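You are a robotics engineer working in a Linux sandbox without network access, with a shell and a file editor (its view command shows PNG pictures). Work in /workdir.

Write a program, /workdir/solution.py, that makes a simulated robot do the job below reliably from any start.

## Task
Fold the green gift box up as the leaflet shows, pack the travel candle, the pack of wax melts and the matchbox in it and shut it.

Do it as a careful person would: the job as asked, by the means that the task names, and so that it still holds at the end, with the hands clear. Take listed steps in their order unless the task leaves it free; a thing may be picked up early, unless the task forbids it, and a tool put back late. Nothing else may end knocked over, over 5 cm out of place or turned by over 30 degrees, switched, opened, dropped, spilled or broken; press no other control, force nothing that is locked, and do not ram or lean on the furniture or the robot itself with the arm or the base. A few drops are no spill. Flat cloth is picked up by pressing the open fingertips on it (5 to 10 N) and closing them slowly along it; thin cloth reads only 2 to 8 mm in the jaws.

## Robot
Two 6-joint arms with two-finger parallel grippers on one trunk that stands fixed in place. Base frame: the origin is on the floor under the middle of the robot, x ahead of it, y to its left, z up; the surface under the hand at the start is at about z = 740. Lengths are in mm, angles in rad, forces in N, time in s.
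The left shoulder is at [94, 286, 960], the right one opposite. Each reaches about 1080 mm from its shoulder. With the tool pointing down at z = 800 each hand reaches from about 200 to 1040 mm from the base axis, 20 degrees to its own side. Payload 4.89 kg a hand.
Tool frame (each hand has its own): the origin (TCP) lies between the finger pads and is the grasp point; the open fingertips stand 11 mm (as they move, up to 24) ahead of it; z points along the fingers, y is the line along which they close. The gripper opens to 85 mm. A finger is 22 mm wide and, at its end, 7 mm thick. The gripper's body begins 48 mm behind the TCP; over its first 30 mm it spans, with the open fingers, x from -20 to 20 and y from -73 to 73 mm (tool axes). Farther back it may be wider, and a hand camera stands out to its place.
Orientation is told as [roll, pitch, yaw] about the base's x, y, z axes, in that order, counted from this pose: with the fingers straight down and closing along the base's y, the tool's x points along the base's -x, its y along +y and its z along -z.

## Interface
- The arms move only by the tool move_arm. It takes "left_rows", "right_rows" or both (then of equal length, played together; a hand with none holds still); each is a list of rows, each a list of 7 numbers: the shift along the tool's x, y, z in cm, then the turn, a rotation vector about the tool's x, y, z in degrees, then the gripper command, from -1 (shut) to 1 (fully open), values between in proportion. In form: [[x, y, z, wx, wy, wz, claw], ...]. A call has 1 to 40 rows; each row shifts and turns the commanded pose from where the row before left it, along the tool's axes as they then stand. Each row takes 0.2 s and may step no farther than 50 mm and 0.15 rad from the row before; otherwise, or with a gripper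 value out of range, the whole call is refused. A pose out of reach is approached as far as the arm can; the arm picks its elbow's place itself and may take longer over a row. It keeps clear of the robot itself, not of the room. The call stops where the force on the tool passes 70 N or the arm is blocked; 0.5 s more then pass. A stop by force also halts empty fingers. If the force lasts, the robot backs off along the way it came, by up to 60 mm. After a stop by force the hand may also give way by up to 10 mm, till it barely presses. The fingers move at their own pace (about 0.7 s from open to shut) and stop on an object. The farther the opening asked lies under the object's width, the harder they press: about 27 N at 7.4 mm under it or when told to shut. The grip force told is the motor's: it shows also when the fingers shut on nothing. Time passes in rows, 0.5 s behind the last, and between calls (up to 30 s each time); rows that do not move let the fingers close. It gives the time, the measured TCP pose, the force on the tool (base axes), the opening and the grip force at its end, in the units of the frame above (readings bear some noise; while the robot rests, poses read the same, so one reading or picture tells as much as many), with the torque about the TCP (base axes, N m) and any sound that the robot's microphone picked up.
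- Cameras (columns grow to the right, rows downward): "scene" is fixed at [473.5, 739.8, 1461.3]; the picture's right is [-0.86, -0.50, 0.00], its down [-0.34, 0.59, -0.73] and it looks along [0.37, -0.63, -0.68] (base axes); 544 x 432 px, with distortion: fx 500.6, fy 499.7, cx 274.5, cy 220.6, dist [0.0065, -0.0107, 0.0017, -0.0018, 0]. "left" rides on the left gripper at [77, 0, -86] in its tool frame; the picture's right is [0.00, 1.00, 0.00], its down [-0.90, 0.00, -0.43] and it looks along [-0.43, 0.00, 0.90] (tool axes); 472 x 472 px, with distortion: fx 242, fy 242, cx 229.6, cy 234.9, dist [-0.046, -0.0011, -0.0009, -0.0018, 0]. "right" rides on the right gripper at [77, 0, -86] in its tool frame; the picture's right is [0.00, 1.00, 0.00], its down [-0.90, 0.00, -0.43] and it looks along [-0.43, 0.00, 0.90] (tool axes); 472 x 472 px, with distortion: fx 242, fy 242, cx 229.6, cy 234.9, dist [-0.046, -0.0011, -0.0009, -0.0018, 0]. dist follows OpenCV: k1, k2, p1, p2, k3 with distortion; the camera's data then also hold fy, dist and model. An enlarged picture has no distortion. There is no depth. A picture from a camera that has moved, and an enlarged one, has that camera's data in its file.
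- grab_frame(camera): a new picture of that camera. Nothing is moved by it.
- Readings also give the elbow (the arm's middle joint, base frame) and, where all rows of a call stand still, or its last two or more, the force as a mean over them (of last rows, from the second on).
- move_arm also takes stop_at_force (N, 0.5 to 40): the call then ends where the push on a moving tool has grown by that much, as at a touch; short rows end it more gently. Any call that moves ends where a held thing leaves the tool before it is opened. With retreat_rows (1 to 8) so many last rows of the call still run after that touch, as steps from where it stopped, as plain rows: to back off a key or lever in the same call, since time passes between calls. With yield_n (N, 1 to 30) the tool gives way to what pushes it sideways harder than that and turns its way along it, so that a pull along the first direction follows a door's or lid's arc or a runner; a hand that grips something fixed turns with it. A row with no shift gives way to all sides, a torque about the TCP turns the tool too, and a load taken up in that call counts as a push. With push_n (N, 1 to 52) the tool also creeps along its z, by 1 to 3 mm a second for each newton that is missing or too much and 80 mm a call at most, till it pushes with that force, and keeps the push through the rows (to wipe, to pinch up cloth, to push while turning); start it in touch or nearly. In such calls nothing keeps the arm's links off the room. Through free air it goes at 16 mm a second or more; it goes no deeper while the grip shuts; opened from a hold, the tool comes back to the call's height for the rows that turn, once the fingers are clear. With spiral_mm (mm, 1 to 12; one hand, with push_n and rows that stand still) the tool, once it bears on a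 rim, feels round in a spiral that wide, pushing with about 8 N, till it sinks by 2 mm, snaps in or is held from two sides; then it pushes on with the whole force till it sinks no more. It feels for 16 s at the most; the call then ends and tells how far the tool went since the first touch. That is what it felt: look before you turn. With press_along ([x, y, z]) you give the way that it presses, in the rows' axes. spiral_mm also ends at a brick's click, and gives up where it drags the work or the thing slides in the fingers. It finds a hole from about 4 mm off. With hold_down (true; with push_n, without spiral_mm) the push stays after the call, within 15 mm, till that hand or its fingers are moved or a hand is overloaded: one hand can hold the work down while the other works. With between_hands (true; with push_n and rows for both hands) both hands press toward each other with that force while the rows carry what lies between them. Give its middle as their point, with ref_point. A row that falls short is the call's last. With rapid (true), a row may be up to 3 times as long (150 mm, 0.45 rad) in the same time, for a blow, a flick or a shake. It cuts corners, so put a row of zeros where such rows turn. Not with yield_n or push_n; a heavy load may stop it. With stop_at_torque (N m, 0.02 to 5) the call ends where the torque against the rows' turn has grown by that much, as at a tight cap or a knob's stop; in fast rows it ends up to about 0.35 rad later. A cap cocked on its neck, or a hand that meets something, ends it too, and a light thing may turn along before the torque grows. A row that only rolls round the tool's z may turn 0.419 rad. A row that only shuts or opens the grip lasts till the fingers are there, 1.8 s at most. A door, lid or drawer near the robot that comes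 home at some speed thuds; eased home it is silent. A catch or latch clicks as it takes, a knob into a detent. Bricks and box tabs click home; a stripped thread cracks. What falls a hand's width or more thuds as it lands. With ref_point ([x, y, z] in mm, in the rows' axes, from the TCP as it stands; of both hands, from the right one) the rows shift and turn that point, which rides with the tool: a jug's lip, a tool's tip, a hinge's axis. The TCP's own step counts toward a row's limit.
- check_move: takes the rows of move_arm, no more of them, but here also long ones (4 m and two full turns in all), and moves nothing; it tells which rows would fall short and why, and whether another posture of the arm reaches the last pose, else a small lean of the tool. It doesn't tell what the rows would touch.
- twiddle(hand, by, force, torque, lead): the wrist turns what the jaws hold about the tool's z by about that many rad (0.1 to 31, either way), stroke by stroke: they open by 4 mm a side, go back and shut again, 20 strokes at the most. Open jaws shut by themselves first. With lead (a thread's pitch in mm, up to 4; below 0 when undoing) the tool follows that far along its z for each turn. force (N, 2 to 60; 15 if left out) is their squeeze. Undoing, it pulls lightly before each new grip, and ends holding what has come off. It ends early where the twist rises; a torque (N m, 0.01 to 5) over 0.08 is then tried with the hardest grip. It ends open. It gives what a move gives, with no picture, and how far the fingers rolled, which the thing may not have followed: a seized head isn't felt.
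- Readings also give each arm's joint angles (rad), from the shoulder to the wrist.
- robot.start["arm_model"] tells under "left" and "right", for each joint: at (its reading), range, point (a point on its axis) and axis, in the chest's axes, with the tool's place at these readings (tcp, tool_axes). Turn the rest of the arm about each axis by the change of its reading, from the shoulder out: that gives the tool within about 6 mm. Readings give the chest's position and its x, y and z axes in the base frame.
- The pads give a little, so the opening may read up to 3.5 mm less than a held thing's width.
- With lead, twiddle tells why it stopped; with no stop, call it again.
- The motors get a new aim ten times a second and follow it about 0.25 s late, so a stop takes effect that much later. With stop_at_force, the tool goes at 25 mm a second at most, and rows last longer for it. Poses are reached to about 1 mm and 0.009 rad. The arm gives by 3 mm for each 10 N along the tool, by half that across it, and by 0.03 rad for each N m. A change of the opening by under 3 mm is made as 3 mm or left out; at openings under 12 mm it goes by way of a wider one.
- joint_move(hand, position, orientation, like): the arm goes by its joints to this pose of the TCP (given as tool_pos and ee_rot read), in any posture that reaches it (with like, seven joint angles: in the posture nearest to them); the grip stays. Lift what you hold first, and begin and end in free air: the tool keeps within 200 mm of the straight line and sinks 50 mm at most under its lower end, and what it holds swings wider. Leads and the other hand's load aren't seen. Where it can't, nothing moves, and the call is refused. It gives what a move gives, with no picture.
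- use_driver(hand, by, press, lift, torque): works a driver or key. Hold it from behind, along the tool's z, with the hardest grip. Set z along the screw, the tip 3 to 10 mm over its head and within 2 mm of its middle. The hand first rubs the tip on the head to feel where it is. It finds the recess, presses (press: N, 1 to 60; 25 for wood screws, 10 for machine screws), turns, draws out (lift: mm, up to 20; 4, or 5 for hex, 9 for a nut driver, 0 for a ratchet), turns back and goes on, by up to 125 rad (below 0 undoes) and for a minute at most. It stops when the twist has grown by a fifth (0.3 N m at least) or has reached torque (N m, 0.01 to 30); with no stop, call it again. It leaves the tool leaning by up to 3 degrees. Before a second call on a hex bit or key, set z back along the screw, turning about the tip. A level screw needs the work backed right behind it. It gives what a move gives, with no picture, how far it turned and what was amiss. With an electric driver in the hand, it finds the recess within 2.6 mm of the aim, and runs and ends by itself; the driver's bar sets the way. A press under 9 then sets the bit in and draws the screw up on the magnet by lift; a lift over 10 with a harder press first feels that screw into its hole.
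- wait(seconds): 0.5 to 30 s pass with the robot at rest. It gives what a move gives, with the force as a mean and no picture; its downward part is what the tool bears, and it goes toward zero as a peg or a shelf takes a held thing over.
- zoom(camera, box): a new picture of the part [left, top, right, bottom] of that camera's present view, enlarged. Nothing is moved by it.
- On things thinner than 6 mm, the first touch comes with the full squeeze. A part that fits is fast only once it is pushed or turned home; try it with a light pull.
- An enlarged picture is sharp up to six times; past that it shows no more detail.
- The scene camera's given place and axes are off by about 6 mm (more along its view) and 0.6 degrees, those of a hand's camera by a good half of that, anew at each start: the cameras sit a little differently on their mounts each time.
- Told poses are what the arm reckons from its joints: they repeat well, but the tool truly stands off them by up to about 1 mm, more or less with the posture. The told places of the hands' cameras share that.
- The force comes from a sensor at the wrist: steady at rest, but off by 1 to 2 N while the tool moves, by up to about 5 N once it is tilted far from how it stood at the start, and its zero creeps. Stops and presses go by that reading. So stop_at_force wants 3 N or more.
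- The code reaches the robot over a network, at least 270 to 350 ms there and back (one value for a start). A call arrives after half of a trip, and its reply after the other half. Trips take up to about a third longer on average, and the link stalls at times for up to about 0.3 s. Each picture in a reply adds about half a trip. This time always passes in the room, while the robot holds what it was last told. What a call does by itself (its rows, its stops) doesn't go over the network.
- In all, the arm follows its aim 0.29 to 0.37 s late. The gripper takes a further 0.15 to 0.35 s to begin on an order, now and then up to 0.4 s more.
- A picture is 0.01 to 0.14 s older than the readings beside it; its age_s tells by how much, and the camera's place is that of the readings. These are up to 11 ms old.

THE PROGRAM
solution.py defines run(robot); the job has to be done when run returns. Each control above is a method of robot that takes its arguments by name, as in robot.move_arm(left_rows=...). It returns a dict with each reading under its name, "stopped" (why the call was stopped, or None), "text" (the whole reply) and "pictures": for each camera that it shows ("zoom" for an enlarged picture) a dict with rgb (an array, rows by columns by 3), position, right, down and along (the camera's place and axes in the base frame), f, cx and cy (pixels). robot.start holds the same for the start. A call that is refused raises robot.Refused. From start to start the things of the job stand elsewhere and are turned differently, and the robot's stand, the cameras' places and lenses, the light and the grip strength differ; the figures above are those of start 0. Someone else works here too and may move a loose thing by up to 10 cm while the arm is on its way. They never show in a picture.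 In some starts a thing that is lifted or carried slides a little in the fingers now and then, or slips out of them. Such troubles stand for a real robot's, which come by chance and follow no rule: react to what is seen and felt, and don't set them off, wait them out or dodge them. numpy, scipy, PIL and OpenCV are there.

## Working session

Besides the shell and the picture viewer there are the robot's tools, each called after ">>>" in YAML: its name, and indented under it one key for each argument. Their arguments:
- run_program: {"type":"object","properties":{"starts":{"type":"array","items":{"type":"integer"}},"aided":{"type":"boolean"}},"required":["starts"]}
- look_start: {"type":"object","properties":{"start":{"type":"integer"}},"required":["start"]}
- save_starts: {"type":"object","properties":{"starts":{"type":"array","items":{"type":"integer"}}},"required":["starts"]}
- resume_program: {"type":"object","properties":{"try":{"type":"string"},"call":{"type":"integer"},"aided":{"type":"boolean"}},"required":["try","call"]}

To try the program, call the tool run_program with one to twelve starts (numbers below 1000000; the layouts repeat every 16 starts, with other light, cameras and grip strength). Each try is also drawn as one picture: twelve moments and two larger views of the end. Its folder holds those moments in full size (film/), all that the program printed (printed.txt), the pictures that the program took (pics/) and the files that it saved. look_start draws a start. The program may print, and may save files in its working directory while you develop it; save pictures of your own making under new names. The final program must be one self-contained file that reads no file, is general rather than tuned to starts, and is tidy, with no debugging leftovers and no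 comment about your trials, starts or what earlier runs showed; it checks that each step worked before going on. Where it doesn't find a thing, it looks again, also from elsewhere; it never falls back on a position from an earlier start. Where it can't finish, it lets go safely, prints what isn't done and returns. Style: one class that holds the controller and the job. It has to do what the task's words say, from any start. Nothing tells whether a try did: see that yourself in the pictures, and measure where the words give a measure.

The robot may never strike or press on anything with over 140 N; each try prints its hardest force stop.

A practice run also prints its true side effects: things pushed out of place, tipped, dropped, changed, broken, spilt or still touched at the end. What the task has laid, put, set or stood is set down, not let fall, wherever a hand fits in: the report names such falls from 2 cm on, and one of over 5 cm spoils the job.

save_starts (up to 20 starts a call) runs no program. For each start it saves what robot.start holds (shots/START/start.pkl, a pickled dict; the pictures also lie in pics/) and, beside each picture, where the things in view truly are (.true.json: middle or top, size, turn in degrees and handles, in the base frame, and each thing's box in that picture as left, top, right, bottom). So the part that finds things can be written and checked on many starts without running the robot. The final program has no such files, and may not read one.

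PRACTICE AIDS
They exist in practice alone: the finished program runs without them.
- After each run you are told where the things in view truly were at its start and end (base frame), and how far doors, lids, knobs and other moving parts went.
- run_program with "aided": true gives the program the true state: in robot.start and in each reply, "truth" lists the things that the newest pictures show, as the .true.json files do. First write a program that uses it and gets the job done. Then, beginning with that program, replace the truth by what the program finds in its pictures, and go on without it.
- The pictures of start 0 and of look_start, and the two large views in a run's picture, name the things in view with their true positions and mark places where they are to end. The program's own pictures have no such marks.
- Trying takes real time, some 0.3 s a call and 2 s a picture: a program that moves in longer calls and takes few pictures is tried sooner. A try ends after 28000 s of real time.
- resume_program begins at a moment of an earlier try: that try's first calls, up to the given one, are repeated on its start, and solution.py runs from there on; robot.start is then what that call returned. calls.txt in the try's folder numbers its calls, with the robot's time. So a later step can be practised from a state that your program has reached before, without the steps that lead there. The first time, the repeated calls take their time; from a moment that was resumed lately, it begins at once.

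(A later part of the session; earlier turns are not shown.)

```bash
cd /workdir; cat parts/d_see.py
```

```text
    # ------------------------------------------------------------------ seeing

    def view(self, camera, picture=None):
        """A picture, with how much redder and bluer than green, and how bright, each pixel is. The arms are
        blacked out."""
        picture = picture or self.robot.grab_frame(camera=camera)["pictures"][camera]
        light = np.log(cv2.GaussianBlur(picture["rgb"].astype(np.float32), (0, 0), 0.7) + 8)
        colour = np.dstack([light[..., 0] - light[..., 1], light[..., 2] - light[..., 1], np.exp(light.max(2))])
        view = dict(picture, camera=camera, colour=colour, told=camera_pose(picture))
        around = np.array([(cos(a) * cos(b), sin(a) * cos(b), sin(b)) for a in range(0, 360, 45) for b in (-60, 0, 60)])
        for hand in HANDS:
            for ball in self.arm(hand)[0, :24 if hand == camera else 38]:
                shell = ball[:3] + around * (ball[3] * 1.15 + 4)
                if carry(np.linalg.inv(view["told"]), shell)[:, 2].min() > 15:
                    cv2.fillConvexPoly(colour, cv2.convexHull(np.int32(self.project(view, shell))), (0, 0, 0))
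        return view

    def close_up(self, camera, target, radius):
        """An enlarged view of what lies within `radius` of the target."""
        picture = self.first_pictures[camera]
        told = camera_pose(picture) if camera == "scene" else self.pose(camera) @ self.on_hand[camera]
        middle = self.project(dict(picture, camera=camera, told=told), target)
        half, size = picture["f"] * radius / np.linalg.norm(target - told[:3, 3]), vec(*picture["rgb"].shape[1::-1])
        half = np.minimum(half, size / 2)
        middle = np.clip(middle, half, size - half)
        box = [int(edge) for edge in np.r_[middle - half, middle + half]]
        return self.view(camera, self.robot.zoom(camera=camera, box=box)["pictures"]["zoom"])

    def look(self, hand, target, radius, way, distance, camera=(0, 0, 0)):
        """A close-up of the target from about `distance` away in the direction `way`, if it can be with the camera on
        the hand's side `camera`; None if the hand gets nowhere near."""
        ways = np.array([unit(way)] + [(cos(a) * cos(up), sin(a) * cos(up), sin(up))
                                       for up in (25, 38, 51, 64, 77) for a in range(0, 360, 20 + 20 * (up > 70))])
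        poses, costs = [], []
        for towards, share in itertools.product(ways[ways @ ways[0] > 0.4], (1, 0.8, 1.3)):
            aimed = tool((0, 0, 0), -towards, X + 0.1 * Y)[:3, :3]
            for roll in range(0, 360, 30):
                axes = aimed @ turn(UP, roll)
                poses.append(rigid(target + towards * distance * share - axes @ HAND_CAMERA, axes))
                costs.append(5 * np.linalg.norm(towards - ways[0]) + 4 * abs(share - 1) - 3 * axes[:, 0] @ camera)
        joints = solve_arm(hand, poses)
        costs = np.where(joints[:, 2] > 0.4, costs + abs(joints - self.joints(hand)) @ LEVERS / 700, np.inf)
        near, beside, tries = self.loose_points(), self.arm(OTHER[hand]), 0
        for k in np.argsort(costs)[:min(400, np.isfinite(costs).sum())]:
            arm = place_arm(hand, joints[k], self.jaw[hand])[1]
            sight = as_balls(np.linspace(carry(poses[k], HAND_CAMERA), target, 8)[:-2], 20)
            hindered = OTHER[hand] in self.busy and min(room_between(arm, beside) - 25, room_between(beside, sight)) < 0
            if self.room(arm, near) > 30 and not hindered and tries < 4:
                try:
                    self.travel(hand, poses[k])
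                except RuntimeError:
                    tries += 1
                    continue
                self.make_way(OTHER[hand], sight + (0, 0, 0, 40))
                return self.close_up(hand, target, radius)
        return None

    def eye(self, view):
        return view["told"] @ self.mount[view["camera"]]

    def project(self, view, points):
        local = carry(np.linalg.inv(self.eye(view)), points)
        x, y = (local[..., k] / np.maximum(local[..., 2], 1e-3) for k in (0, 1))
        x, y = np.clip(x, -1.6, 1.6), np.clip(y, -1.6, 1.6)
        k1, k2, p1, p2, k3 = view.get("dist", np.zeros(5))
        r2 = x * x + y * y
        gain = 1 + r2 * (k1 + r2 * (k2 + r2 * k3))
        x, y = x * gain + 2 * p1 * x * y + p2 * (r2 + 2 * x * x), y * gain + p1 * (r2 + 2 * y * y) + 2 * p2 * x * y
        return np.stack([view["cx"] + view["f"] * x, view["cy"] + view.get("fy", view["f"]) * y], axis=-1)

    @staticmethod
    def sample(view, pixels):
        return cv2.remap(view["colour"], pixels.astype(np.float32), None, cv2.INTER_LINEAR)

    def colours(self, view, points):
        return self.sample(view, self.project(view, points))

    def find_table(self, views):
        """Sets the table's frame (x along the near edge, y away from the robot) and its ends."""
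        points = grid(np.arange(0, 1500, 5.0), np.arange(-1300, 1300, 5.0), TABLE_Z)
        seen = [self.colours(view, points) for view in views]
        wood = np.any([cv2.morphologyEx(np.uint8(is_wood(c)), cv2.MORPH_OPEN, disc(3)) for c in seen], axis=0)
        card = np.any([is_card(c) for c in seen], axis=0)
        count, labels, stats, _ = cv2.connectedComponentsWithStats(
            cv2.morphologyEx(np.uint8(wood | card), cv2.MORPH_CLOSE, disc(4)))
        if count < 2 or stats[1:, cv2.CC_STAT_AREA].max() < 4000:
            return False
        top = (labels == 1 + stats[1:, cv2.CC_STAT_AREA].argmax()) & (cv2.morphologyEx(np.uint8(wood), cv2.MORPH_CLOSE, disc(4)) > 0)
        floor = np.any([c[..., 2] > 30 for c in seen], axis=0) & ~card & ~top
        rim = points[top & (cv2.erode(np.uint8(top), disc(1)) == 0) & (cv2.dilate(np.uint8(floor), disc(1)) > 0)]
        best = 0
        for heading in np.arange(-160, -20, 0.5):
            inward = flat(0, 0, heading)[:3, 1]
            depth = rim @ inward
            near = np.percentile(points[top][::7] @ inward, 1)
            for offset in np.arange(near - 30, near + 30, 3):
                on_edge = abs(depth - offset) < 6
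                if on_edge.sum() > best:
                    best, edge = on_edge.sum(), rim[on_edge, :2]
        if best < 50:
            return False
        dx, dy, x, y = cv2.fitLine(np.float32(edge), cv2.DIST_HUBER, 0, 0.01, 0.01).ravel()
        self.table = flat(x, y, np.degrees(np.arctan2(dy, dx)) + 180 * (dy > 0), TABLE_Z)
        self.ends = np.percentile(carry(np.linalg.inv(self.table), points[top])[:, 0], [0.3, 99.7])
        return True

    def find_edge(self, view):
        """Sets the table's frame more exactly, by a view of its near edge from above."""
        xs, ys = np.arange(*self.ends, 4.0), np.arange(-50, 50.0)
        colour = self.colours(view, carry(self.table, grid(xs, ys)))
        wood = np.float32(is_wood(colour))
        floor = (1 - wood) * ~is_card(colour) * (colour[..., 2] > 25)
        step = cv2.blur(wood, (1, 13))[13:] * cv2.blur(floor, (1, 13))[:-13]
        seen = step.max(0) > 0.7
        if seen.sum() < 40:
            return False
        edge = np.c_[xs, ys[step.argmax(0)] + 6.5][seen]
        dx, dy, x, y = cv2.fitLine(np.float32(edge), cv2.DIST_HUBER, 0, 0.01, 0.01).ravel()
        self.table = self.table @ flat(0, y - x * dy / dx, np.degrees(np.arctan(dy / dx)))
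        return True

    def find_clutter(self, views):
        """Notes where anything but the card and the three things stands on the table. Its far strip is left alone."""
        cells = grid(np.arange(self.ends[0] + 40, self.ends[1] - 40, 5.0), np.arange(60, 550, 5.0))
        points = carry(self.table, cells)
        seen = [self.colours(view, points) for view in views]
        free = [is_wood(c) for c in seen] + [np.linalg.norm(points - pose[:3, 3], axis=2) < 65 for pose in self.things.values()]
        free.append(cKDTree(self.loose_points()).query(points)[0] < 30)
        taken = np.any([c[..., 2] > 30 for c in seen], axis=0) & ~np.any(free, axis=0)
        taken = cv2.morphologyEx(np.uint8(taken), cv2.MORPH_OPEN, disc(3)) > 0
        self.clutter = cKDTree(np.vstack([cells[taken], cells[-1]])[:, :2])

    def find_blank(self, views):
        """The rough pose of the flat blank, or None."""
        xs, ys = np.arange(0, 1500, 6.0), np.arange(-1200, 1200, 6.0)
        seen = [self.colours(view, grid(xs, ys, TABLE_Z + CARD)) for view in views]
        votes = np.float32(np.where(np.any([is_wood(c) for c in seen], axis=0), -1,
                                    np.any([is_card(c) for c in seen], axis=0)))
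        best, pose = 0.55, None
        for heading in range(0, 360, 4):
            shape = np.zeros((101, 101), np.float32)
            for name in PANELS:
                cv2.fillPoly(shape, [np.int32(np.round(carry(flat(300, 300, heading), outline_of(name))[:, :2] / 6))], 1)
            _, score, _, (column, row) = cv2.minMaxLoc(cv2.filter2D(votes, -1, shape / shape.sum(),
                                                                    borderType=cv2.BORDER_CONSTANT))
            if score > best:
                best, pose = score, flat(xs[column], ys[row], heading, TABLE_Z)
        return pose

    def silhouette(self, view, box, angles, scale=1.0):
        shape = np.zeros(np.int32(scale * vec(*view["colour"].shape[:2])), np.uint8)
        for name in PANELS:
            corners = self.project(view, carry(box @ folded(name, angles), outline_of(name)))
            cv2.fillPoly(shape, [np.int32(corners * scale * 8)], 1, shift=3)
        return shape

    def search_box(self, views, creases):
        """Shifts, turns and bends the model until it covers the green in the views best. Returns pose and angles."""
        def unpack(values):
            bent = {name: self.angles.get(name, 0.0) + change for name, change in zip(creases, values[3:])}
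            return self.box @ flat(*values[:3]), {**self.angles, **bent}

        def cover(values):
            total = sum((vote * self.silhouette(view, *unpack(values), 0.3)).sum() for view, vote in zip(views, votes))
            return total / green - 1e-4 * abs(values).sum()

        votes = [cv2.resize(np.float32(np.where(is_card(view["colour"]), 1, -1.0 * (view["colour"][..., 2] > 32))),
                            self.silhouette(view, self.box, {}, 0.3).shape[::-1], interpolation=cv2.INTER_AREA)
                 for view in views]
        green = sum(np.maximum(vote, 0).sum() for vote in votes) + 1
        values = np.zeros(3 + len(creases))
        best = cover(values)
        for step in (4, 40, 40, 16, 16, 16, 6, 6):
            for change in np.diag([1, 1, 0.4] + [1] * len(creases)) * step:
                for trial in (values + change, values - change):
                    score = cover(trial)
                    if score > best:
                        best, values = score, trial
        return unpack(values)

    def outline_matches(self, view, box, angles, reach):
        """Pairs the card's outline, as the model has it, with green edges up to `reach` pixels away. Gives the
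        matched points' indices, edge pixels and outward normals, and how many points were in plain view."""
        frames = {name: box @ folded(name, angles) for name in PANELS}
        shape = self.silhouette(view, box, angles)
        pixels, ahead = (self.project(view, np.vstack([carry(frames[name], points + step * ways)
                                                       for name, (points, ways) in EDGES.items()])) for step in (0, 1))
        normals = unit((ahead - pixels)[:, ::-1] * (1, -1) + 1e-9)
        sides = np.float32(pixels[:, None] + normals[:, None] * vec(-5, -2.5, 2.5, 5)[:, None])
        covered = cv2.remap(shape, sides, None, cv2.INTER_NEAREST) > 0
        index = np.flatnonzero((covered == (1, 1, 0, 0)).all(1) | (covered == (0, 0, 1, 1)).all(1))
        if len(index) == 0:
            return index, pixels[index], normals[index], 0
        pixels, normals = pixels[index], normals[index] * np.where(covered[index, :1], 1, -1)
        steps = np.arange(-reach - 3, reach + 3.1, 0.5)
        colour = self.sample(view, pixels[:, None] + normals[:, None] * steps[:, None])
        card, lit = is_card(colour), colour[..., 2] > 32
        green = np.clip(0.1 - colour[..., 0], 0, 0.5)
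        fall = green[:, :-12] + green[:, 3:-9] - green[:, 9:-3] - green[:, 12:]
        fall *= card[:, :-12] & ~card[:, 12:] & lit[:, 12:]
        at = (fall * (1 - 0.4 * abs(steps[6:-6]) / reach)).argmax(1)
        rows = np.arange(len(index))[:, None]
        found = fall[rows[:, 0], at] > 0.3
        slope = np.maximum(0, -np.diff(green[rows, at[:, None] + np.arange(13)])) ** 2 + 1e-9
        offset = steps[at] + slope @ (np.arange(12) / 2 + 0.25) / slope.sum(1)
        middle = len(steps) // 2
        plain = (lit | card)[:, middle - 6] & lit[:, middle + 6]
        return index[found], (pixels + normals * offset[:, None])[found], normals[found], plain.sum()

    def fit_box(self, views, box, angles, creases, cameras):
        """Fits the box's pose, the named creases and the named cameras' mounts to the card's outline in the views.
        Returns the pose, the angles and the share of the outline that agrees."""
        def unpack(values):
            for camera, error in zip(cameras, values[4 + len(creases):].reshape(-1, 6)):
                self.mount[camera] = rigid(error[:3], cv2.Rodrigues(np.radians(error[3:]))[0])
            bent = {name: angles.get(name, 0.0) + change for name, change in zip(creases, values[4:])}
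            return box @ flat(*values[:3]), {**angles, **bent}

        def misses(values):
            pose, bent = unpack(values)
            points = np.vstack([carry(pose @ folded(name, bent), EDGES[name][0]) for name in PANELS])
            return np.concatenate([dot(self.project(view, points[index]) - pixels, normals) + values[3]
                                   for view, (index, pixels, normals, _) in zip(views, matches)])

        def cost(values):
            miss = misses(values)
            return np.r_[np.sign(miss) * scale * np.sqrt(np.log1p((miss / scale) ** 2)), 2 * values / spread]

        spread = np.r_[60, 60, 20, 0.5, [12] * len(creases), np.tile([3, 3, 3, 0.35, 0.35, 0.35], len(cameras))]
        values = np.zeros(len(spread))
        for reach in (20, 10, 6, 4):
            matches, scale = [self.outline_matches(view, *unpack(values), reach) for view in views], reach / 4
            values = least_squares(cost, values, max_nfev=15).x
        agree = np.sum(abs(misses(values)) < 2.5) / max(60, sum(match[3] for match in matches))
        return *unpack(values), agree

    def locate_box(self, *vantages, creases=()):
        """Measures the box's pose and the named creases. A vantage is a hand, the direction in the box's frame that
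        it looks from, and optionally the side for its camera. Where the views don't agree with the model, the hands
        look again from farther away."""
        points = card_points(self.angles)
        middle = (points.min(0) + points.max(0)) / 2
        radius = np.linalg.norm(points - middle, axis=1).max() + 20
        for farther, swing in ((1, 0), (1.35, 35), (1.35, -35)):
            target, axes, views = carry(self.box, middle), self.box[:3, :3] @ turn(UP, swing), []
            for hand, way, *camera in vantages:
                views.append(self.look(hand, target, radius * farther, axes @ way, (200 + 0.75 * radius) * farther,
                                       *(axes @ side for side in camera)))
            views = [view for view in views if view] + [self.close_up("scene", target, radius * farther + 40)]
            if farther > 1 and self.angles.get("back", 0) < 10:
                blank = self.find_blank(views)
                self.box = self.box if blank is None else blank
            mounts, cameras = dict(self.mount), [] if self.calibrated else sorted({view["camera"] for view in views})
            box, angles, agree = self.fit_box(views, *self.search_box(views, creases), creases, cameras)
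            if agree > 0.65:
                self.box, self.angles = box, angles
                return views
            self.mount = mounts
        raise RuntimeError("the box cannot be made out")

    def spot_thing(self, name, view, near=None):
        """The pose of a thing's middle, x along its length, and how well it shows; or None."""
        height = THINGS[name]["size"][2]
        cell = 2.0 if near is None else 1.0
        if near is None:
            points = carry(self.table, grid(np.arange(*self.ends, cell), np.arange(-20, 640, cell), height))
        else:
            points = grid(*(np.arange(-170, 170, cell) + near[k, 3] for k in (0, 1)), TABLE_Z + height)
        colour = self.colours(view, points)
        for shade in (0,) if near is None else (0, 0.1, 0.2):
            mask = cv2.morphologyEx(np.uint8(is_thing(name, colour, shade)), cv2.MORPH_CLOSE, disc(5 / cell))
            mask = cv2.morphologyEx(mask, cv2.MORPH_OPEN, disc(4 / cell))
            finds = [self.match_patch(name, view, np.float32(points[rim[:, 0, 1], rim[:, 0, 0], :2]), cell)
                     for rim in cv2.findContours(mask, cv2.RETR_EXTERNAL, cv2.CHAIN_APPROX_NONE)[0]]
            if any(finds):
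                return max(filter(None, finds), key=lambda find: find[1])
        return None

    def match_patch(self, name, view, rim, cell):
        """Takes a patch of the right colour for the thing's top. Gives the pose and how well it fits, or None."""
        length, width, height = THINGS[name]["size"]
        (x, y), sides, heading = cv2.minAreaRect(rim)
        pose = flat(x, y, heading + 90 * (sides[0] < sides[1]), TABLE_Z + height / 2)
        eye = within(pose, self.eye(view))[:3, 3]
        if name == CANDLE:
            ring = self.colours(view, carry(pose, [[(27 * cos(a), 27 * sin(a), height / 2) for a in range(0, 360, 10)]]))
            if np.mean(ring[..., 1] < -0.35) < 0.5:
                return None
            expected, flank, filled = (LABEL, LABEL), np.zeros(2), np.pi / 4
        else:
            # The sides that face the camera widen the patch.
            expected, flank, filled = (length, width), height * abs(eye[:2]) / eye[2], 1.0
        excess = vec(max(sides), min(sides)) + cell - expected
        extra = np.clip(excess, 0, flank)
        miss = abs(excess - extra).max()
        if miss > 8 or cv2.contourArea(rim) < 0.75 * filled * sides[0] * sides[1]:
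            return None
        return pose @ flat(*(-np.sign(eye[:2]) * extra / 2)), 1 / np.linalg.norm(eye) / (4 + miss)

    def spot_things(self, names, views, near=None):
        """Updates the named things' poses from their best view. Returns whether all were seen."""
        seen = 0
        for name in names:
            finds = [find for find in (self.spot_thing(name, view, near) for view in views if view) if find]
            if finds:
                pose, before = max(finds, key=lambda find: find[1])[0], self.things.get(name, np.eye(4))
                turned = 0 if name == CANDLE else wrap(2 * (heading_of(pose) - heading_of(before))) / 2
                self.things[name], seen = rigid(pose[:3, 3], before[:3, :3] @ turn(UP, turned)), seen + 1
        return seen == len(names)

    def roam(self):
        """Views of the whole table from the free hands, from one place after another."""
        middle = self.ends.mean()
        for offset, depth, distance in ((260, 230, 520), (100, 330, 420), (420, 300, 420), (250, 100, 380)):
            for hand in HANDS:
                target = carry(self.table, (middle + SIDE[hand] * offset, depth, 0))
                for looker in (hand, OTHER[hand]):
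                    view = looker not in self.busy and self.look(
                        looker, target, distance, self.table[:3, :3] @ (0, -0.45, 1), distance, -0.3 * self.table[:3, 1])
                    if view:
                        yield view
                        break
```

```bash
cd /workdir; cat parts/f_things.py
```

```text
    def survey(self):
        """Finds the table, the blank, the things and whatever else stands about, and plans the work."""
        views = [self.view(camera, picture) for camera, picture in self.first_pictures.items()]
        self.find_table(views)
        for count, view in enumerate(self.roam()):
            views.append(view)
            if count == 0:
                continue
            views.append(self.view("scene"))
            if self.find_table(views):
                self.box = self.find_blank(views)
                if self.spot_things(THINGS, views) and self.box is not None:
                    break
        else:
            raise RuntimeError("the table, the blank or one of the things is not to be seen")
        self.find_clutter(views)
        x = within(self.table, self.box)[0, 3]
        for shift in (0, 200, -200):
            target = carry(self.table, (x + shift, 30, 0))
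            view = self.look(self.nearest_hand(target), target, 400, UP, 370, -self.table[:3, 1])
            if view and self.find_edge(view):
                self.box = self.fit_box([view, views[-1]], self.box, {}, (), ())[0]
                return self.plan()
        raise RuntimeError("the table's edge is not to be seen")

    def nearest_hand(self, point):
        return min(set(HANDS) - self.busy, key=lambda hand: np.linalg.norm(ARM_BASE * (1, -SIDE[hand], 1) - point))

    def drag_stops(self):
        """Where the blank is dragged to, one place after the other. It makes a large turn well away from the edge."""
        middle = flat(0, BALANCE_Y)
        lying = within(self.table, self.box @ middle)
        if abs(heading_of(lying)) < 25:
            return [self.places["edge"]]
        xs = np.linspace(lying[0, 3], within(self.table, self.places["edge"])[0, 3], 3)
        spots = [(x, y) for y in (175, 150, 125) for x in xs]
        spot = max(spots, key=lambda spot: min(265, self.clutter.query(spot)[0]))
        return [*(self.table @ flat(*spot, heading) @ np.linalg.inv(middle) for heading in (heading_of(lying), 0)), self.places["edge"]]

    def needed_ground(self):
        """Points of the table that the card or an arm will pass low over while the box is folded."""
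        middle, card = flat(0, BALANCE_Y), card_points({})[::2] - (0, BALANCE_Y, 0)
        stops = [self.box, *self.drag_stops(), *(self.places[stage] for stage in STAGES[1:-1])]
        points = [carry(blend(a @ middle, b @ middle, share), card)
                  for a, b in zip(stops, stops[1:]) for share in np.linspace(0, 1, 12)]
        points += [carry(blend(stops[-1], self.places["closing"], share), FACES["floor"] * 1.3) for share in (0.3, 0.7, 1)]
        points += [carry(self.places["first wall"] @ motion, FACES[self.holder + " inner"])
                   for motion in (flat(0, 0, -SIDE[self.holder] * self.swing * share) for share in (0.3, 0.7, 1))]
        for stage, scenes in zip(STAGES, (edge_stage(self.holder), tipping_stage(self.holder), ear_stage(self.holder),
                                          first_wall_stage(self.holder, self.swing), second_wall_stage(OTHER[self.holder]))):
            for hand, path in (item for scene in scenes for item in scene.items()):
                balls = swept(hand, self.places[stage] @ poses_of(path))
                points.append(balls[balls[:, 2] - balls[:, 3] < TABLE_Z + 35, :3])
        return cKDTree(np.vstack(points)[:, :2])

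    # ------------------------------------------------------------------ handling the things

    def clear_ground(self):
        """Moves the things out of the way of the folding."""
        self.spot_things(THINGS, [self.view("scene")])
        ground = self.needed_ground()
        for name in THINGS:
            if ground.query(self.things[name][:2, 3])[0] < 55:
                self.put_aside(name, ground, 1.5)

    def packers(self, box):
        paths = [poses_of(packing_path(name) + (pushing_path(name) if THINGS[name]["push"] else [])) for name in THINGS]
        return [hand for hand in HANDS if self.ease(box, [{hand: path} for path in paths]) > 3]

    def fitting_grips(self, name, pose, hands, grips):
        """Cost, hand, grip and opening of the ways to take the thing at this pose, the cheapest first."""
        near, found = self.loose_points(name), []
        for hand, (grip, width) in itertools.product(hands, grips):
            at = pose @ grip
            joints = solve_arm(hand, [at, shifted(at, 35 * UP), backed(at, 115)])
            if not np.isnan(joints).any() and joints[:, 2].min() > 0.3 and np.ptp(joints[:, 5]) < 2:
                balls = place_arm(hand, joints, min(85, width + 20))[1]
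                if self.room(balls, near).min() > 0:
                    cost = 12 * abs(at[2, 2] + 1) + (width > 60) + abs(joints[0] - self.joints(hand)) @ LEVERS / 1500
                    found.append((cost, hand, grip, width))
        return sorted(found, key=lambda way: way[0])

    def find_thing(self, name, hand):
        """Sees where a thing lies: by the hand's camera as it stands, else from higher up, else from all round."""
        before = self.things[name]
        if self.spot_things([name], [self.close_up(hand, before[:3, 3], 130)], before):
            return
        if self.spot_things([name], [self.look(hand, before[:3, 3], 230, UP, 380)], before):
            return
        if not any(self.spot_things([name], [view, self.view("scene")]) for view in self.roam()):
            raise RuntimeError(f"the {name} is not to be seen")

    def take(self, name, hand, grip, width):
        """Picks a thing up, unless it turns out to lie elsewhere. Returns whether it is held."""
        before = self.things[name]
        self.travel(hand, backed(before @ grip, 115), min(85, width + 20))
        above = self.aim[hand]
        self.find_thing(name, hand)
        at = self.things[name] @ grip
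        if gap(at, before @ grip) > 25 or np.linalg.norm(turn_between(at, above)) > 0.3 or not reachable(hand, [at, backed(at, 45)]):
            return False
        if gap(above, self.aim[hand]) > 1:
            self.travel(hand, above)
        self.go(hand, backed(at, 45), backed(at, 28))
        if self.go(hand, at, step=5, stop_at_force=7):
            self.set_jaw(hand, width - 3.5)
            if self.now[hand + "_grasp_force"] > 5 and self.now[hand + "_opening"] < width + 3:
                self.load[hand] = name
                self.busy.add(hand)
                if self.go(hand, shifted(at, 35 * UP), step=12):
                    return True
        self.let_go(hand, min(85, width + 20))
        return False

    def let_go(self, hand, opening):
        self.load[hand] = None
        self.withdraw(hand, 25, 30, opening)

    def set_down(self, hand, pose):
        """Lowers the load till it stands, at this pose of the hand or above it. Returns whether it was still held."""
        if self.go(hand, shifted(pose, 9 * UP), step=3.5, stop_at_force=5):
            self.go(hand, shifted(pose, -2 * UP), step=1.5, stop_at_force=3)
            if self.aim[hand][2, 3] < pose[2, 3]:
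                self.go(hand, pose)
        return self.now[hand + "_grasp_force"] > 5

    def put_aside(self, name, ground, detour):
        """Moves a thing to a near free spot off `ground`. A spot from which it cannot be packed costs `detour` more."""
        packers, height = self.packers(self.places["closing"]), THINGS[name]["size"][2]
        spots = grid(np.arange(self.ends[0] + 80, self.ends[1] - 80, 25), np.arange(70, 500, 25), height / 2).reshape(-1, 3)
        spots = carry(self.table, spots[self.clutter.query(spots[:, :2])[0] > 110])
        spots = spots[ground.query(spots[:, :2])[0] > 80]

        def choose():
            free, now = spots, self.things[name]
            for other, pose in self.things.items():
                free = free[np.linalg.norm(free - pose[:3, 3], axis=1) > 115 * (other != name)]
            ways = self.fitting_grips(name, now, set(HANDS) - self.busy, thing_grips(name, (0, 12, -15, 25, -28, -40), 90))[:10]
            moves = [(way[0] + np.linalg.norm(spot - now[:3, 3]) / 150 + abs(change) / 200, spot, change, *way[1:])
                     for way in ways for spot in free for change in (0, 35, -35, 75, -75)]
            best = np.inf,
            for cost, spot, change, hand, *grip in sorted(moves, key=lambda move: move[0]):
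                if cost >= best[0]:
                    break
                goal = rigid(spot, now[:3, :3] @ turn(UP, change))
                if reachable(hand, goal @ grip[0]) and self.fitting_grips(name, goal, [hand], [grip]):
                    cost += detour * (not self.fitting_grips(name, goal, packers, thing_grips(name, (10,), 180)))
                    best = min(best, (cost, goal, hand, *grip), key=lambda move: move[0])
            if len(best) == 1:
                raise RuntimeError(f"the {name} cannot be moved to a free spot")
            return best[1:]

        for _ in range(7):
            goal, hand, grip, width = choose()
            if self.take(name, hand, grip, width):
                arrived = self.travel(hand, shifted(goal @ grip, 35 * UP)) and self.set_down(hand, goal @ grip)
                self.note_place(name, hand, grip)
                self.let_go(hand, min(85, width + 20))
                if arrived:
                    return
                self.find_thing(name, hand)
        raise RuntimeError(f"the {name} cannot be picked up")

    def pack_things(self):
        for name in THINGS:
            for _ in range(8):
                if self.pack(name):
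                    self.packed.append(name)
                    break
            else:
                raise RuntimeError(f"the {name} does not get into the box")

    def pack(self, name):
        """Tries to put a thing into the box. Returns whether it lies in its place."""
        thing = THINGS[name]
        ways = self.fitting_grips(name, self.things[name], self.packers(self.box), thing_grips(name, (10,), 180))
        if not ways:
            if self.lies_inside(name):
                return True
            self.put_aside(name, cKDTree(carry(self.box, card_points(self.angles) * 1.6)[:, :2]), 20)
            return False
        _, hand, grip, width = ways[0]
        if not self.take(name, hand, grip, width):
            return False
        for _ in range(3):
            path = moved(self.box, packing_path(name))
            push = moved(self.box, pushing_path(name)) if thing["push"] else []
            held = self.travel(hand, path[0], then=path + push) and self.go(hand, path[1], step=15) and self.set_down(hand, path[-1])
            short = (self.aim[hand] - path[-1])[2, 3]
            if not held or short < 30:
                break
            # It has met a wall, so the box does not stand where it did.
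            self.go(hand, path[1])
            self.locate_box((OTHER[hand], (-0.7 * SIDE[hand], -0.3, 1)), creases=("lid",))
        else:
            raise RuntimeError(f"the {name} does not pass the box's walls")
        self.note_place(name, hand, grip)
        self.load[hand] = None
        self.set_jaw(hand, width + (7 if push else 4))
        if held and push and short < 7:
            self.go(hand, *push, step=6, twist=0.08)
            self.go(hand, shifted(self.aim[hand], -5 * np.sign(thing["push"][0]) * self.box[:3, 0]))
        self.withdraw(hand, 85)
        views = self.locate_box((hand, (0, -0.3, 1)), creases=("lid",))
        if not self.spot_things([name], views, self.box):
            self.find_thing(name, hand)
        aim = np.add(thing["place"], thing["push"] or 0)
        return self.lies_inside(name) and (held and short >= 7 or gap(self.things[name], self.box @ flat(*aim)) < 20)

    def note_place(self, name, hand, grip):
        """A thing that is let go or lost lies about under the hand."""
        pose = self.pose(hand) @ np.linalg.inv(grip)
        self.things[name] = flat(*pose[:2, 3], heading_of(pose), self.things[name][2, 3])

    def lies_inside(self, name):
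        return (abs(within(self.box, self.things[name])[:2, 3]) < (HALF_X - 20, HALF_Y - 15)).all()
```

```bash
cd /workdir; cat parts/g_fold.py; cat dev.py; cat dev_solution.py; cat ed.py
```

```text
    # ------------------------------------------------------------------ folding

    def steer(self, hand, grip, path):
        """A path of the box's frame in the base frame, for a hand that now holds the box as `grip` means it to."""
        return [self.box @ pose @ within(self.box @ grip, self.aim[hand]) for pose in path]

    def holds(self, hand, low=0.7, high=3.5):
        return low < self.now[hand + "_opening"] < high

    def grip_card(self, hand, grip, opening=30.0, back=55.0, low=0.7, high=3.5):
        """Takes hold of a panel; the shut jaws must read between `low` and `high`."""
        self.travel(hand, backed(self.box @ grip, back), opening, then=[self.box @ grip])
        if self.go(hand, self.box @ grip, step=5, stop_at_force=8):
            self.set_jaw(hand, 0)
            if self.holds(hand, low, high):
                self.busy.add(hand)
                return True
        self.withdraw(hand, back, opening=opening)
        return False

    def hold(self, hand, grip, **options):
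        """Takes hold of the standing box, looking for it anew after a miss."""
        for _ in range(3):
            if self.grip_card(hand, grip, **options):
                return
            self.locate_box((hand, (0.5 * SIDE[hand], -0.4, 1)), creases=("lid",))
        raise RuntimeError(f"the {hand} hand does not get hold of the box")

    def pin(self, hand, pose, newtons):
        """Comes down on the card with shut fingertips and keeps it pressed."""
        self.travel(hand, shifted(self.box @ pose, 30 * UP), 0, then=[self.box @ pose])
        self.go(hand, self.box @ pose)
        self.press(hand, newtons, hold_down=True)
        self.busy.add(hand)

    def drag(self, goal, slack):
        """Slides the blank under two open fingertips, stroke by stroke, till it is within `slack` (x, y, heading) of
        the goal. The fingertips slip a little, so each stroke is made longer by what the last one fell short."""
        middle, gains = flat(0, BALANCE_Y), vec(0.85, 0.85)
        for _ in range(14):
            start = self.box @ middle
            error = within(goal @ middle, start)
            if (abs(vec(*error[:2, 3], heading_of(error))) < slack).all():
                return
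            share = min(1, 150 / (gap(start, goal @ middle) + 1), 65 / (abs(heading_of(error)) + 1))
            shift, angle = (goal @ middle - start)[:3, 3] * share / gains[0], -heading_of(error) * share / gains[1]
            for part in (1, 0.5, 0.25):
                stops = [shifted(start @ flat(0, 0, angle * s), shift * s) for s in np.linspace(0, part, 7)]
                hand, path = self.best_stroke(stops)
                if hand:
                    break
            else:
                raise RuntimeError("the blank is out of reach")
            self.travel(hand, backed(path[0], 40), 85, then=path)
            self.go(hand, path[0])
            self.press(hand, 8)
            self.press(hand, 8, *(shifted(pose, (self.aim[hand] - path[0])[2, 3] * UP) for pose in path[1:]), step=10, twist=0.07)
            self.withdraw(hand, 45)
            self.box = shifted(start @ flat(0, 0, angle * part * gains[1]), shift * part * gains[0]) @ np.linalg.inv(middle)
            self.locate_box((hand, UP))
            asked = part * vec(np.linalg.norm(shift), abs(angle))
            done = vec(gap(start, self.box @ middle), abs(heading_of(within(start, self.box))))
            gains = np.where(asked > (40, 15), np.clip(done / (asked + 1e-6), 0.6, 1), gains)
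        raise RuntimeError("the blank cannot be slid to its place")

    def best_stroke(self, stops):
        """The hand and the path that take the blank's middle through these poses. Fingertips that only twist on the
        spot would slip, so they press where the card travels far."""
        twist, strokes = np.linalg.norm(turn_between(stops[0], stops[-1])), []
        for (x, y), heading in itertools.product(((0, 0), (153, -BALANCE_Y), (-153, -BALANCE_Y), (0, 145)), range(0, 360, 20)):
            path = np.array(stops) @ flat(x, y, heading) @ tool((0, 0, 6), -UP, Y, 85)
            slip = max(0, 180 * twist - gap(path[0], path[-1])) / (180 * twist + 5)
            if min(carry(within(self.table, pose), [(0, 45, 0), (0, -45, 0)])[:, 1].min() for pose in path) > 15:
                strokes += [(abs(solve_arm(hand, path[0])[0] - self.joints(hand)) @ LEVERS + 8000 * slip + 2 * np.hypot(x, y),
                             hand, path) for hand in HANDS if reachable(hand, path)]
        for _, hand, path in sorted(strokes, key=lambda stroke: stroke[0]):
            if self.ease(np.eye(4), [{hand: np.array([backed(path[0], 40), *path])}]) > 10:
                return hand, path
        return None, None

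    def take_blank(self):
        """Slides the blank till its front wall overhangs the table's edge, and takes hold of that wall."""
        holder, helper = self.holder, OTHER[self.holder]
        for _ in range(4):
            self.clear_ground()
            *turning, edge = self.drag_stops()
            for stop in turning:
                self.drag(stop, (35, 35, 15))
            self.drag(edge, (20, 7, 3.5))
            if not self.calibrated:
                # The flat blank, seen from several sides, shows how the cameras truly sit on their mounts.
                self.locate_box(*((hand, way, camera) for hand in HANDS for way, camera in (
                    ((0.4 * SIDE[hand], 0, 1), X), ((0.8 * SIDE[hand], -0.6, 1), -Y), ((0, -0.2, 1), -X))),
                    creases=("front",))
                self.calibrated = True
            self.pin(helper, table_pin(helper, "floor"), 12)
            self.locate_box((holder, (0.6 * SIDE[holder], -0.5, 1)), creases=("front",))
            error = within(edge, self.box)
            held = abs(error[1, 3]) < 12 and abs(error[0, 3]) < 35 and self.grip_card(holder, front_grip(holder, 30), 70, 45)
            self.withdraw(helper, 0, 30)
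            if held:
                self.go(holder, *moved(self.box, [front_grip(holder, 40), shifted(front_grip(holder, 50), UP)]))
                self.angles["front"] = 50
                return
        raise RuntimeError("the front wall cannot be gripped")

    def slide_to(self, hand, stage, then=(), shapes=None):
        """The hand that holds the box takes it to the place of a stage. The other arm first clears the way for this,
        for the hand's poses `then`, and for the card, whose points are `shapes`."""
        place, shapes = self.places[stage], card_points(self.angles) if shapes is None else shapes
        stops = [blend(self.box, place, share) for share in np.linspace(0, 1, 6)]
        path = [stop @ within(self.box, self.aim[hand]) for stop in stops]
        card = np.vstack([carry(stop, shapes[::4]) for stop in stops[::2] + [place]])
        self.make_way(OTHER[hand], np.vstack([swept(hand, path + moved(place, then)), as_balls(card, 15)]))
        self.go(hand, *path[1:], step=12, twist=0.06)
        self.box = place

    def raise_walls(self):
        """Folds the back and the front wall far beyond upright, so that they spring back to about upright."""
        holder, helper = self.holder, OTHER[self.holder]
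        self.slide_to(holder, "tipping", tipping_path(holder))
        self.locate_box((helper, (0.6 * SIDE[helper], 0.2, 1)))
        self.pin(helper, table_pin(helper, "tuck"), 20)
        path = self.steer(holder, tipping_path(holder)[0], tipping_path(holder))
        lowering = [shifted(front_grip(holder, 90 - tipped, tipped), (1 + 3 * sin(tipped)) * UP) for tipped in range(80, -1, -10)]
        grip = within(self.box @ tipping_path(holder)[0], self.aim[holder])
        self.go(holder, *path, step=15)
        self.wait(20)
        self.go(holder, *path[:7:-1], self.box @ lowering[0] @ grip, step=15)
        self.withdraw(helper, 0, 30)
        lying, shapes = self.box, []
        for tipped in (0, 40, 80):
            self.box, self.angles = lying @ hinge((0, HALF_Y, 0), -X, tipped), {"front": 90 - tipped, "back": 66 + tipped / 6}
            shapes.append(carry(within(lying, self.box), card_points(self.angles)))
        self.make_way(helper, as_balls(carry(lying, np.vstack(shapes)[::4]), 25))
        self.box = lying
        self.slide_to(holder, "ears", lowering, np.vstack(shapes))
        self.go(holder, *(self.box @ pose @ grip for pose in lowering), step=15)
        standing = self.aim[holder]
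        self.go(holder, shifted(standing, -9 * UP), step=1, stop_at_force=4)
        self.go(holder, shifted(standing, max(-6, self.pose(holder)[2, 3] - standing[2, 3] + 0.3) * UP), None)
        if not self.holds(holder):
            raise RuntimeError("the blank has slipped from the hand")
        self.angles = {"front": 90, "back": 66}
        self.locate_box((helper, (0.9 * SIDE[helper], -0.2, 1)), (helper, (0.5 * SIDE[helper], 0.4, 1)), creases=("back", "lid"))
        if self.angles["back"] < 45:
            raise RuntimeError("the back wall does not stay up")
        path = self.steer(holder, front_grip(holder), [front_grip(holder, angle) for angle in np.linspace(90, 142, 8)])
        self.go(holder, *path, step=15)
        self.wait(20)
        self.go(holder, *path[::-1], step=15)

    def sweep(self, hand, path, back, away, seconds):
        """Folds a flap along the path with shut fingertips, lets the crease set, and backs off."""
        path = moved(self.box, path)
        self.travel(hand, path[0], 0, then=path)
        self.go(hand, *path[1:], step=12)
        self.wait(seconds)
        self.go(hand, *path[:-back:-1], step=15)
        self.go(hand, shifted(self.aim[hand], self.box[:3, :3] @ away))
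        self.settle(hand)

    def fold_ears(self):
        for hand in (OTHER[self.holder], self.holder):
            if hand in self.busy:
                self.hold(OTHER[hand], front_grip(OTHER[hand]))
                self.withdraw(hand, opening=30)
            ears = [f"{hand} {wall} ear" for wall in ("back", "front")]
            for attempt in range(4):
                flat_ears = [ear for ear in ears if self.angles.get(ear, 0) < 55]
                if not flat_ears:
                    break
                if attempt == 3:
                    raise RuntimeError(f"the {flat_ears[0]} does not stay in")
                for ear in flat_ears:
                    self.sweep(hand, ear_path(hand, ear.split()[1]), 8, (SIDE[hand] * 40, 0, 55), 12)
                    self.angles[ear] = 90
                self.locate_box((hand, (0.7 * SIDE[hand], -0.2, 1)), creases=("back", "lid", hand + " wing", *ears))

    def raise_side_wall(self, hand, grip, swing):
        """The other hand, which holds the box by `grip`, tilts it till this hand can get under the side wall."""
        holder, side, outer = OTHER[hand], SIDE[hand], hand + " outer"
        motions = tilting_motions(hand, swing)
        for _ in range(3):
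            path = self.steer(holder, grip, [grip] + [motion @ grip for motion in motions[1:]])
            card = np.vstack([carry(self.box @ motion, card_points(self.angles)[::4]) for motion in motions])
            self.make_way(hand, np.vstack([swept(holder, path), as_balls(card, 15)]))
            self.go(holder, *path[1:], step=15)
            self.wait(8)
            self.go(holder, *path[::-1], step=15)
            self.angles[outer] = 25
            self.locate_box((hand, (0.9 * side, -0.7, 0.8)), creases=(outer, "back", "lid"))
            if self.angles[outer] > 15:
                break
        else:
            raise RuntimeError(f"the {outer} wall does not come off the table")
        path, (ready, opening) = moved(self.box, side_wall_path(hand)), moved(self.box, rolling_path(hand))[0]
        self.travel(hand, shifted(path[0], 25 * UP), 0, then=path)
        self.go(hand, *path, step=12)
        self.wait(8)
        self.go(hand, path[-2], shifted(path[-3], 15 * side * self.box[:3, 0]), ready, step=15)
        self.set_jaw(hand, opening)
        self.angles[outer] = 50
        self.busy.add(hand)

    def roll_inner_wall(self, hand):
        """Rolls the inner wall over the ears, and pinches it against the outer wall, where its tabs catch."""
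        path = moved(self.box, rolling_path(hand))
        for first, last in ((1, 7), (7, 11), (11, 12), (12, 13), (13, 14), (14, 15)):
            self.go(hand, *path[first:last], None, None, step=8, twist=0.07)
        self.set_jaw(hand, 0)
        if not self.holds(hand, 3, 9):
            raise RuntimeError(f"the {hand} inner wall has not rolled over")
        self.angles.update({f"{hand} {panel}": 90 for panel in ("outer", "rim", "inner", "front ear", "back ear")}, front=90, back=90)

    def fold_side_walls(self):
        first, second = self.holder, OTHER[self.holder]
        self.slide_to(second, "first wall")
        self.raise_side_wall(first, front_grip(second), self.swing)
        # While the first inner wall rolls over, the back wall must stand upright for its ear to fit under it.
        self.withdraw(second, opening=30)
        self.angles["front"] = 85
        for _ in range(3):
            self.locate_box((second, (SIDE[second], 0, 0.9)), creases=("back", "lid", "front", first + " outer"))
            if self.grip_card(second, ear_grip(second, self.angles["back"]), 34, 50):
                break
        else:
            raise RuntimeError("the back wall cannot be held")
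        path = [ear_grip(second, angle) for angle in np.linspace(self.angles["back"], 88, 6)]
        self.go(second, *moved(self.box, path), None, None, step=8)
        self.roll_inner_wall(first)
        self.withdraw(first, 45, opening=26)
        self.hold(first, wall_grip(first), low=3, high=9)
        self.withdraw(second, 50, opening=30)
        self.slide_to(first, "second wall")
        self.raise_side_wall(second, wall_grip(first), 0)
        self.roll_inner_wall(second)
        self.withdraw(second, opening=26)
        self.slide_to(first, "closing")
        self.withdraw(first, opening=26)
        self.locate_box((second, (0.6 * SIDE[second], -0.5, 1)), creases=("lid", "left rim", "right rim"))
        for hand in (second, first):
            self.lock_wall(hand)

    def lock_wall(self, hand):
        """Presses the rim until the inner wall's tabs click into the floor."""
        for along, newtons in ((0, 12), (25, 15), (-25, 15)):
            rim, clicks = self.box @ shifted(rim_press(hand, 10), along * Y), self.clicks
            self.travel(hand, shifted(rim, 25 * UP), 0, then=[rim])
            self.go(hand, shifted(rim, 4 * UP))
            self.press(hand, newtons, *[None] * 6)
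            height = self.pose(hand)[2, 3] - rim[2, 3]
            self.withdraw(hand, 0, 35)
            if self.clicks > clicks:
                return
        if abs(height) > 4:
            raise RuntimeError(f"the {hand} side wall does not lock")

    # ------------------------------------------------------------------ shutting

    def fold_wings(self):
        for hand in (OTHER[self.closer], self.closer):
            wing, side = hand + " wing", SIDE[hand]
            self.hold(OTHER[hand], backed(wall_grip(OTHER[hand]), 12), low=3, high=9)
            if hand in self.busy:
                self.withdraw(hand, opening=24)
            for seconds in (10, 20, 30):
                self.sweep(hand, wing_path(hand), 8, (side * 60, -50, 50), seconds)
                self.angles[wing] = 90
                self.locate_box((hand, (0.35 * side, -0.5, 1)), creases=(wing, "lid", "tuck"))
                if self.angles[wing] > 85:
                    break
            if self.angles[wing] < 78:
                raise RuntimeError(f"the lid's {wing} does not stay folded")

    def fold_tuck(self):
        hand = self.closer
        for seconds in (8, 20, 30):
            path = moved(self.box, tuck_path(hand, self.angles.get("lid", 0), self.angles.get("tuck", 0)))
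            self.travel(hand, backed(path[0], 50), 50, then=path)
            self.go(hand, path[0])
            self.set_jaw(hand, 4.5)
            self.go(hand, *path[1:], step=12, twist=0.08)
            self.wait(seconds)
            self.go(hand, *(self.box @ tuck_fork(hand, *angles) for angles in ((-15, 75), (-3, 60), (8, 52))), step=12, twist=0.08)
            self.withdraw(hand, 50, opening=25)
            self.angles.update(lid=0, tuck=50)
            self.locate_box((hand, (SIDE[hand], -0.2, 0.7)), creases=("lid", "tuck"))
            if self.angles["tuck"] > 38:
                return
        raise RuntimeError("the tuck flap does not stay folded")

    def shut_lid(self):
        hand, holder = self.closer, OTHER[self.closer]
        self.withdraw(holder, opening=24)
        rim = self.box @ rim_press(holder, 25)
        self.travel(holder, shifted(rim, 35 * UP), 0, then=[rim])
        self.go(holder, shifted(rim, 5 * UP))
        self.go(holder, shifted(rim, -5 * UP), step=2, stop_at_force=4)
        self.press(holder, 18, hold_down=True)
        self.busy.add(holder)
        for attempt in range(3):
            path = lid_path(hand)
            if self.angles["lid"] > 66:
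                # The tuck flap is in, and the lid only needs another push.
                path = [shifted(path[-3], 30 * UP)] + path[-3:]
            else:
                if attempt:
                    self.fold_tuck()
                path = curling_path(hand, self.angles["lid"], self.angles["tuck"]) + path
            path = moved(self.box, path)
            self.travel(hand, path[0], KNEE, then=path)
            if self.go(hand, *path[1:], step=5, twist=0.06, stop_at_force=12):
                self.press(hand, 8 + 4 * attempt, *[None] * 8)
            self.withdraw(hand, 0, 60)
            self.wait(8)
            self.angles.update(lid=90, tuck=90)
            self.locate_box((hand, (SIDE[hand], -0.2, 0.6)), creases=("lid", "tuck"))
            if self.angles["lid"] > 86:
                return self.withdraw(holder, 30, 30)
        raise RuntimeError("the lid does not stay shut")
import builtins, pickle, sys, os, glob, time, traceback
from job import *
np.set_printoptions(precision=1, suppress=True, linewidth=200)
def log(*a):
    with open('log.txt', 'a') as f: builtins.print(*a, file=f)
SHORT={'front wall':'F','back wall':'B','lid':'LID','tuck flap':'TUCK'}
MINE={'front':'F','back':'B','lid':'LID','tuck':'TUCK'}
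for s in ('left','right'):
    for n,m,k in (('front ear','front ear','fe'),('back ear','back ear','be'),('outer wall','outer','o'),('wall top','rim','t'),('inner wall','inner','i'),('lid wing','wing','w')):
        SHORT[f'{s} {n}']=MINE[f'{s} {m}']=s[0].upper()+k
class Spy:
    """wraps the robot: logs calls, keeps the truth"""
    def __init__(s, robot):
        s._r = robot; s.Refused = robot.Refused; s.start = dict(robot.start); s.truth = {}; s.n = 0; s.shown = {}; s.take(robot.start)
    def take(s, r):
        s.fresh = set()
        for t in r.get('truth') or []:
            n = t['name'].replace('green gift box ', ''); n = SHORT.get(n, n); s.truth[n] = t; s.fresh.add(n)
    def state(s, everything=False):
        out = []
        for n in sorted(s.fresh):
            t = s.truth[n]
            if 'now' in t:
                if abs(t['now']-s.shown.get(n, 0)) > 2.5 or (everything and abs(t['now']) > 1): out.append(f"{n}={t['now']:.0f}"); s.shown[n] = t['now']
            elif 'centre' in t:
                v = np.array([*t['centre'], t['yaw'], t.get('tilt', 0)])
                if np.abs(v-s.shown.get(n, 1e9)).max() > 2.5: out.append(f"{n.split()[-1] if n in THINGS or 'box' in n else n}@"+','.join(f'{x:.0f}' for x in v)); s.shown[n] = v
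        return ' '.join(out)
    def __getattr__(s, name):
        f = getattr(s._r, name)
        def call(**kw):
            r = f(**kw); s.n += 1; s.take(r)
            fr = sys._getframe(1); names = []
            while fr and len(names) < 14: names.append(fr.f_code.co_name); fr = fr.f_back
            who = [n for n in names if n not in ('send', 'follow', 'go', 'call', '<lambda>', '<dictcomp>', '<listcomp>', '<genexpr>', '<module>', 'run', 'g')][:2]
            msg = f"[{s.n}] {'<'.join(who)}"; note = ''
            for h in HANDS:
                if h+'_rows' in kw:
                    F = np.array(r[h+'_ft_force']); msg += f' {h[0].upper()}'
                    if np.linalg.norm(F) > 7: note += f' F={F}'
                    if r[h+'_grasp_force'] > 3 and r[h+'_opening'] > .2 and 'set_jaw' in who: note += f" o={r[h+'_opening']}"
            if r.get('stopped'): note += ' STOP '+r['stopped'][8:62]
            extra = [l for l in r['text'].split('\n') if l and not l.startswith(('left_', 'right_', 'clock', 'chest', 'left joints', 'right joints', 'stopped', 'stops so'))]
            if extra and name in ('move_arm', 'wait'): note += ' !'+' / '.join(extra)[:140]
            st = s.state()
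            if st or note: log(msg+note, st)
            return r
        return call
class Dev(GiftBoxJob):
    def __init__(s, robot, resume=None, until=None, cheat=False):
        spy = Spy(robot); s.first_step = 0; s.until = until
        if resume:
            t, k = resume.split(':')
            d, spy.n, spy.truth = pickle.load(open(glob.glob(f'/workdir/runs/{t}*/mark_{k}.pkl')[0], 'rb')); s.__dict__.update(d); s.robot = spy; s.first_step = int(k); s.until = until
        else: super().__init__(spy)
        s.spy = spy; s.cheat = cheat
    def steps(s):
        def wrapped(k, what, f):
            def g():
                d = {a: v for a, v in s.__dict__.items() if a not in ('robot', 'spy')}
                pickle.dump((d, s.spy.n, s.spy.truth), open(f'mark_{k}.pkl', 'wb')); log(f'=== {k} {what}: call {s.spy.n} t={s.now["clock"]:.0f}')
                try: f()
                except BaseException as e: log('FAIL', repr(e), [f'{x.name}:{x.lineno}' for x in traceback.extract_tb(e.__traceback__)][-6:]); raise
            return what, g
        return [wrapped(k, *x) for k, x in enumerate(super().steps())][s.first_step:s.until]
    def true_box(s):
        b = s.spy.truth.get('green gift box'); return None if b is None else flat(*b['centre'][:2], b['yaw'], TABLE_Z)
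    def plan(s):
        super().plan(); W = lambda p: '(%.0f,%.0f,%.0f)' % (*within(s.table, p)[:2, 3], heading_of(within(s.table, p)))
        log(f'table {heading_of(s.table):.1f} d={s.table[:2,3]@s.table[:2,1]:.0f} ends {s.ends} clutter {s.clutter.n} blank {W(s.box)} '+' '.join(map(W,s.places.values())), s.holder, s.closer, s.swing)
    def keep(s, tag, views, *more):
        pickle.dump(([{k: v.astype('f2') if k == 'colour' else v for k, v in w.items()} for w in views if w], dict(s.mount), s.spy.truth, *more), open(f'v_{s.spy.n}_{tag}.pkl', 'wb'))
    def search_box(s, views, creases):
        s.keep('box', views, s.box, dict(s.angles), creases); return super().search_box(views, creases)
    def find_clutter(s, views):
        s.keep('survey', views, s.table, s.ends, s.box, s.things); return super().find_clutter(views)
    def fit_box(s, views, box, angles, creases, cameras):
        b, a, q = super().fit_box(views, box, angles, creases, cameras); T = s.spy.truth; t = s.true_box()
        err = '' if t is None else 'err %.1f,%.1f,%.1f' % (*within(t, b)[:2, 3], heading_of(within(t, b)))
        log(f'   fit[{s.spy.n}] {len(views)}v q={q:.2f} {err}', *(f"{MINE[c]} {a[c]:.0f}/{T.get(MINE[c], {}).get('now', np.nan) if MINE[c] in s.spy.fresh else np.nan:.0f}" for c in creases))
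        if s.cheat and t is not None and not cameras:
            return t, {**a, **{c: T[MINE[c]]['now'] for c in creases if MINE[c] in T}}, 1
        return b, a, q
    def spot_things(s, names, views, near=None):
        s.keep('thing', views, list(names), near, s.table, s.ends); ok = super().spot_things(names, views, near); T = s.spy.truth
        log(f'   spot[{s.spy.n}]', ok, *(f"{n.split()[-1]} {(s.things[n][:2,3]-T[n]['centre'][:2]).round(1)}"+('' if n == CANDLE else f" {wrap(2*(heading_of(s.things[n])-T[n]['yaw']))/2:.0f}") for n in names if n in s.things and n in T))
        return ok
    def send(s, h, goals, options):
        r = super().send(h, goals, options)
        e = s.pose(h)[:3, 3]-s.aim[h][:3, 3]; a = np.degrees(np.linalg.norm(turn_between(s.pose(h), s.aim[h])))
        if 'push_n' not in options and (np.linalg.norm(e) > 7 or a > 2): log(f'    {h} off by {e} {a:.1f}deg')
        return r
import sys; sys.path.insert(0,'/workdir')
from dev import *
def run(robot): Dev(robot, cheat=False).run()
def sub(f,a,b,n=1):
    f='/workdir/parts/'+f+'.py' if '/' not in f and not f.endswith('.py') else f
    s=open(f).read(); assert s.count(a)==n or (n==0 and a in s),(f,s.count(a),a); open(f,'w').write(s.replace(a,b))
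def between(f,a,b,new):
    f='/workdir/parts/'+f+'.py'
    s=open(f).read(); i=s.index(a); k=s.index(b,i) if b else len(s); open(f,'w').write(s[:i]+new+s[k:])
```

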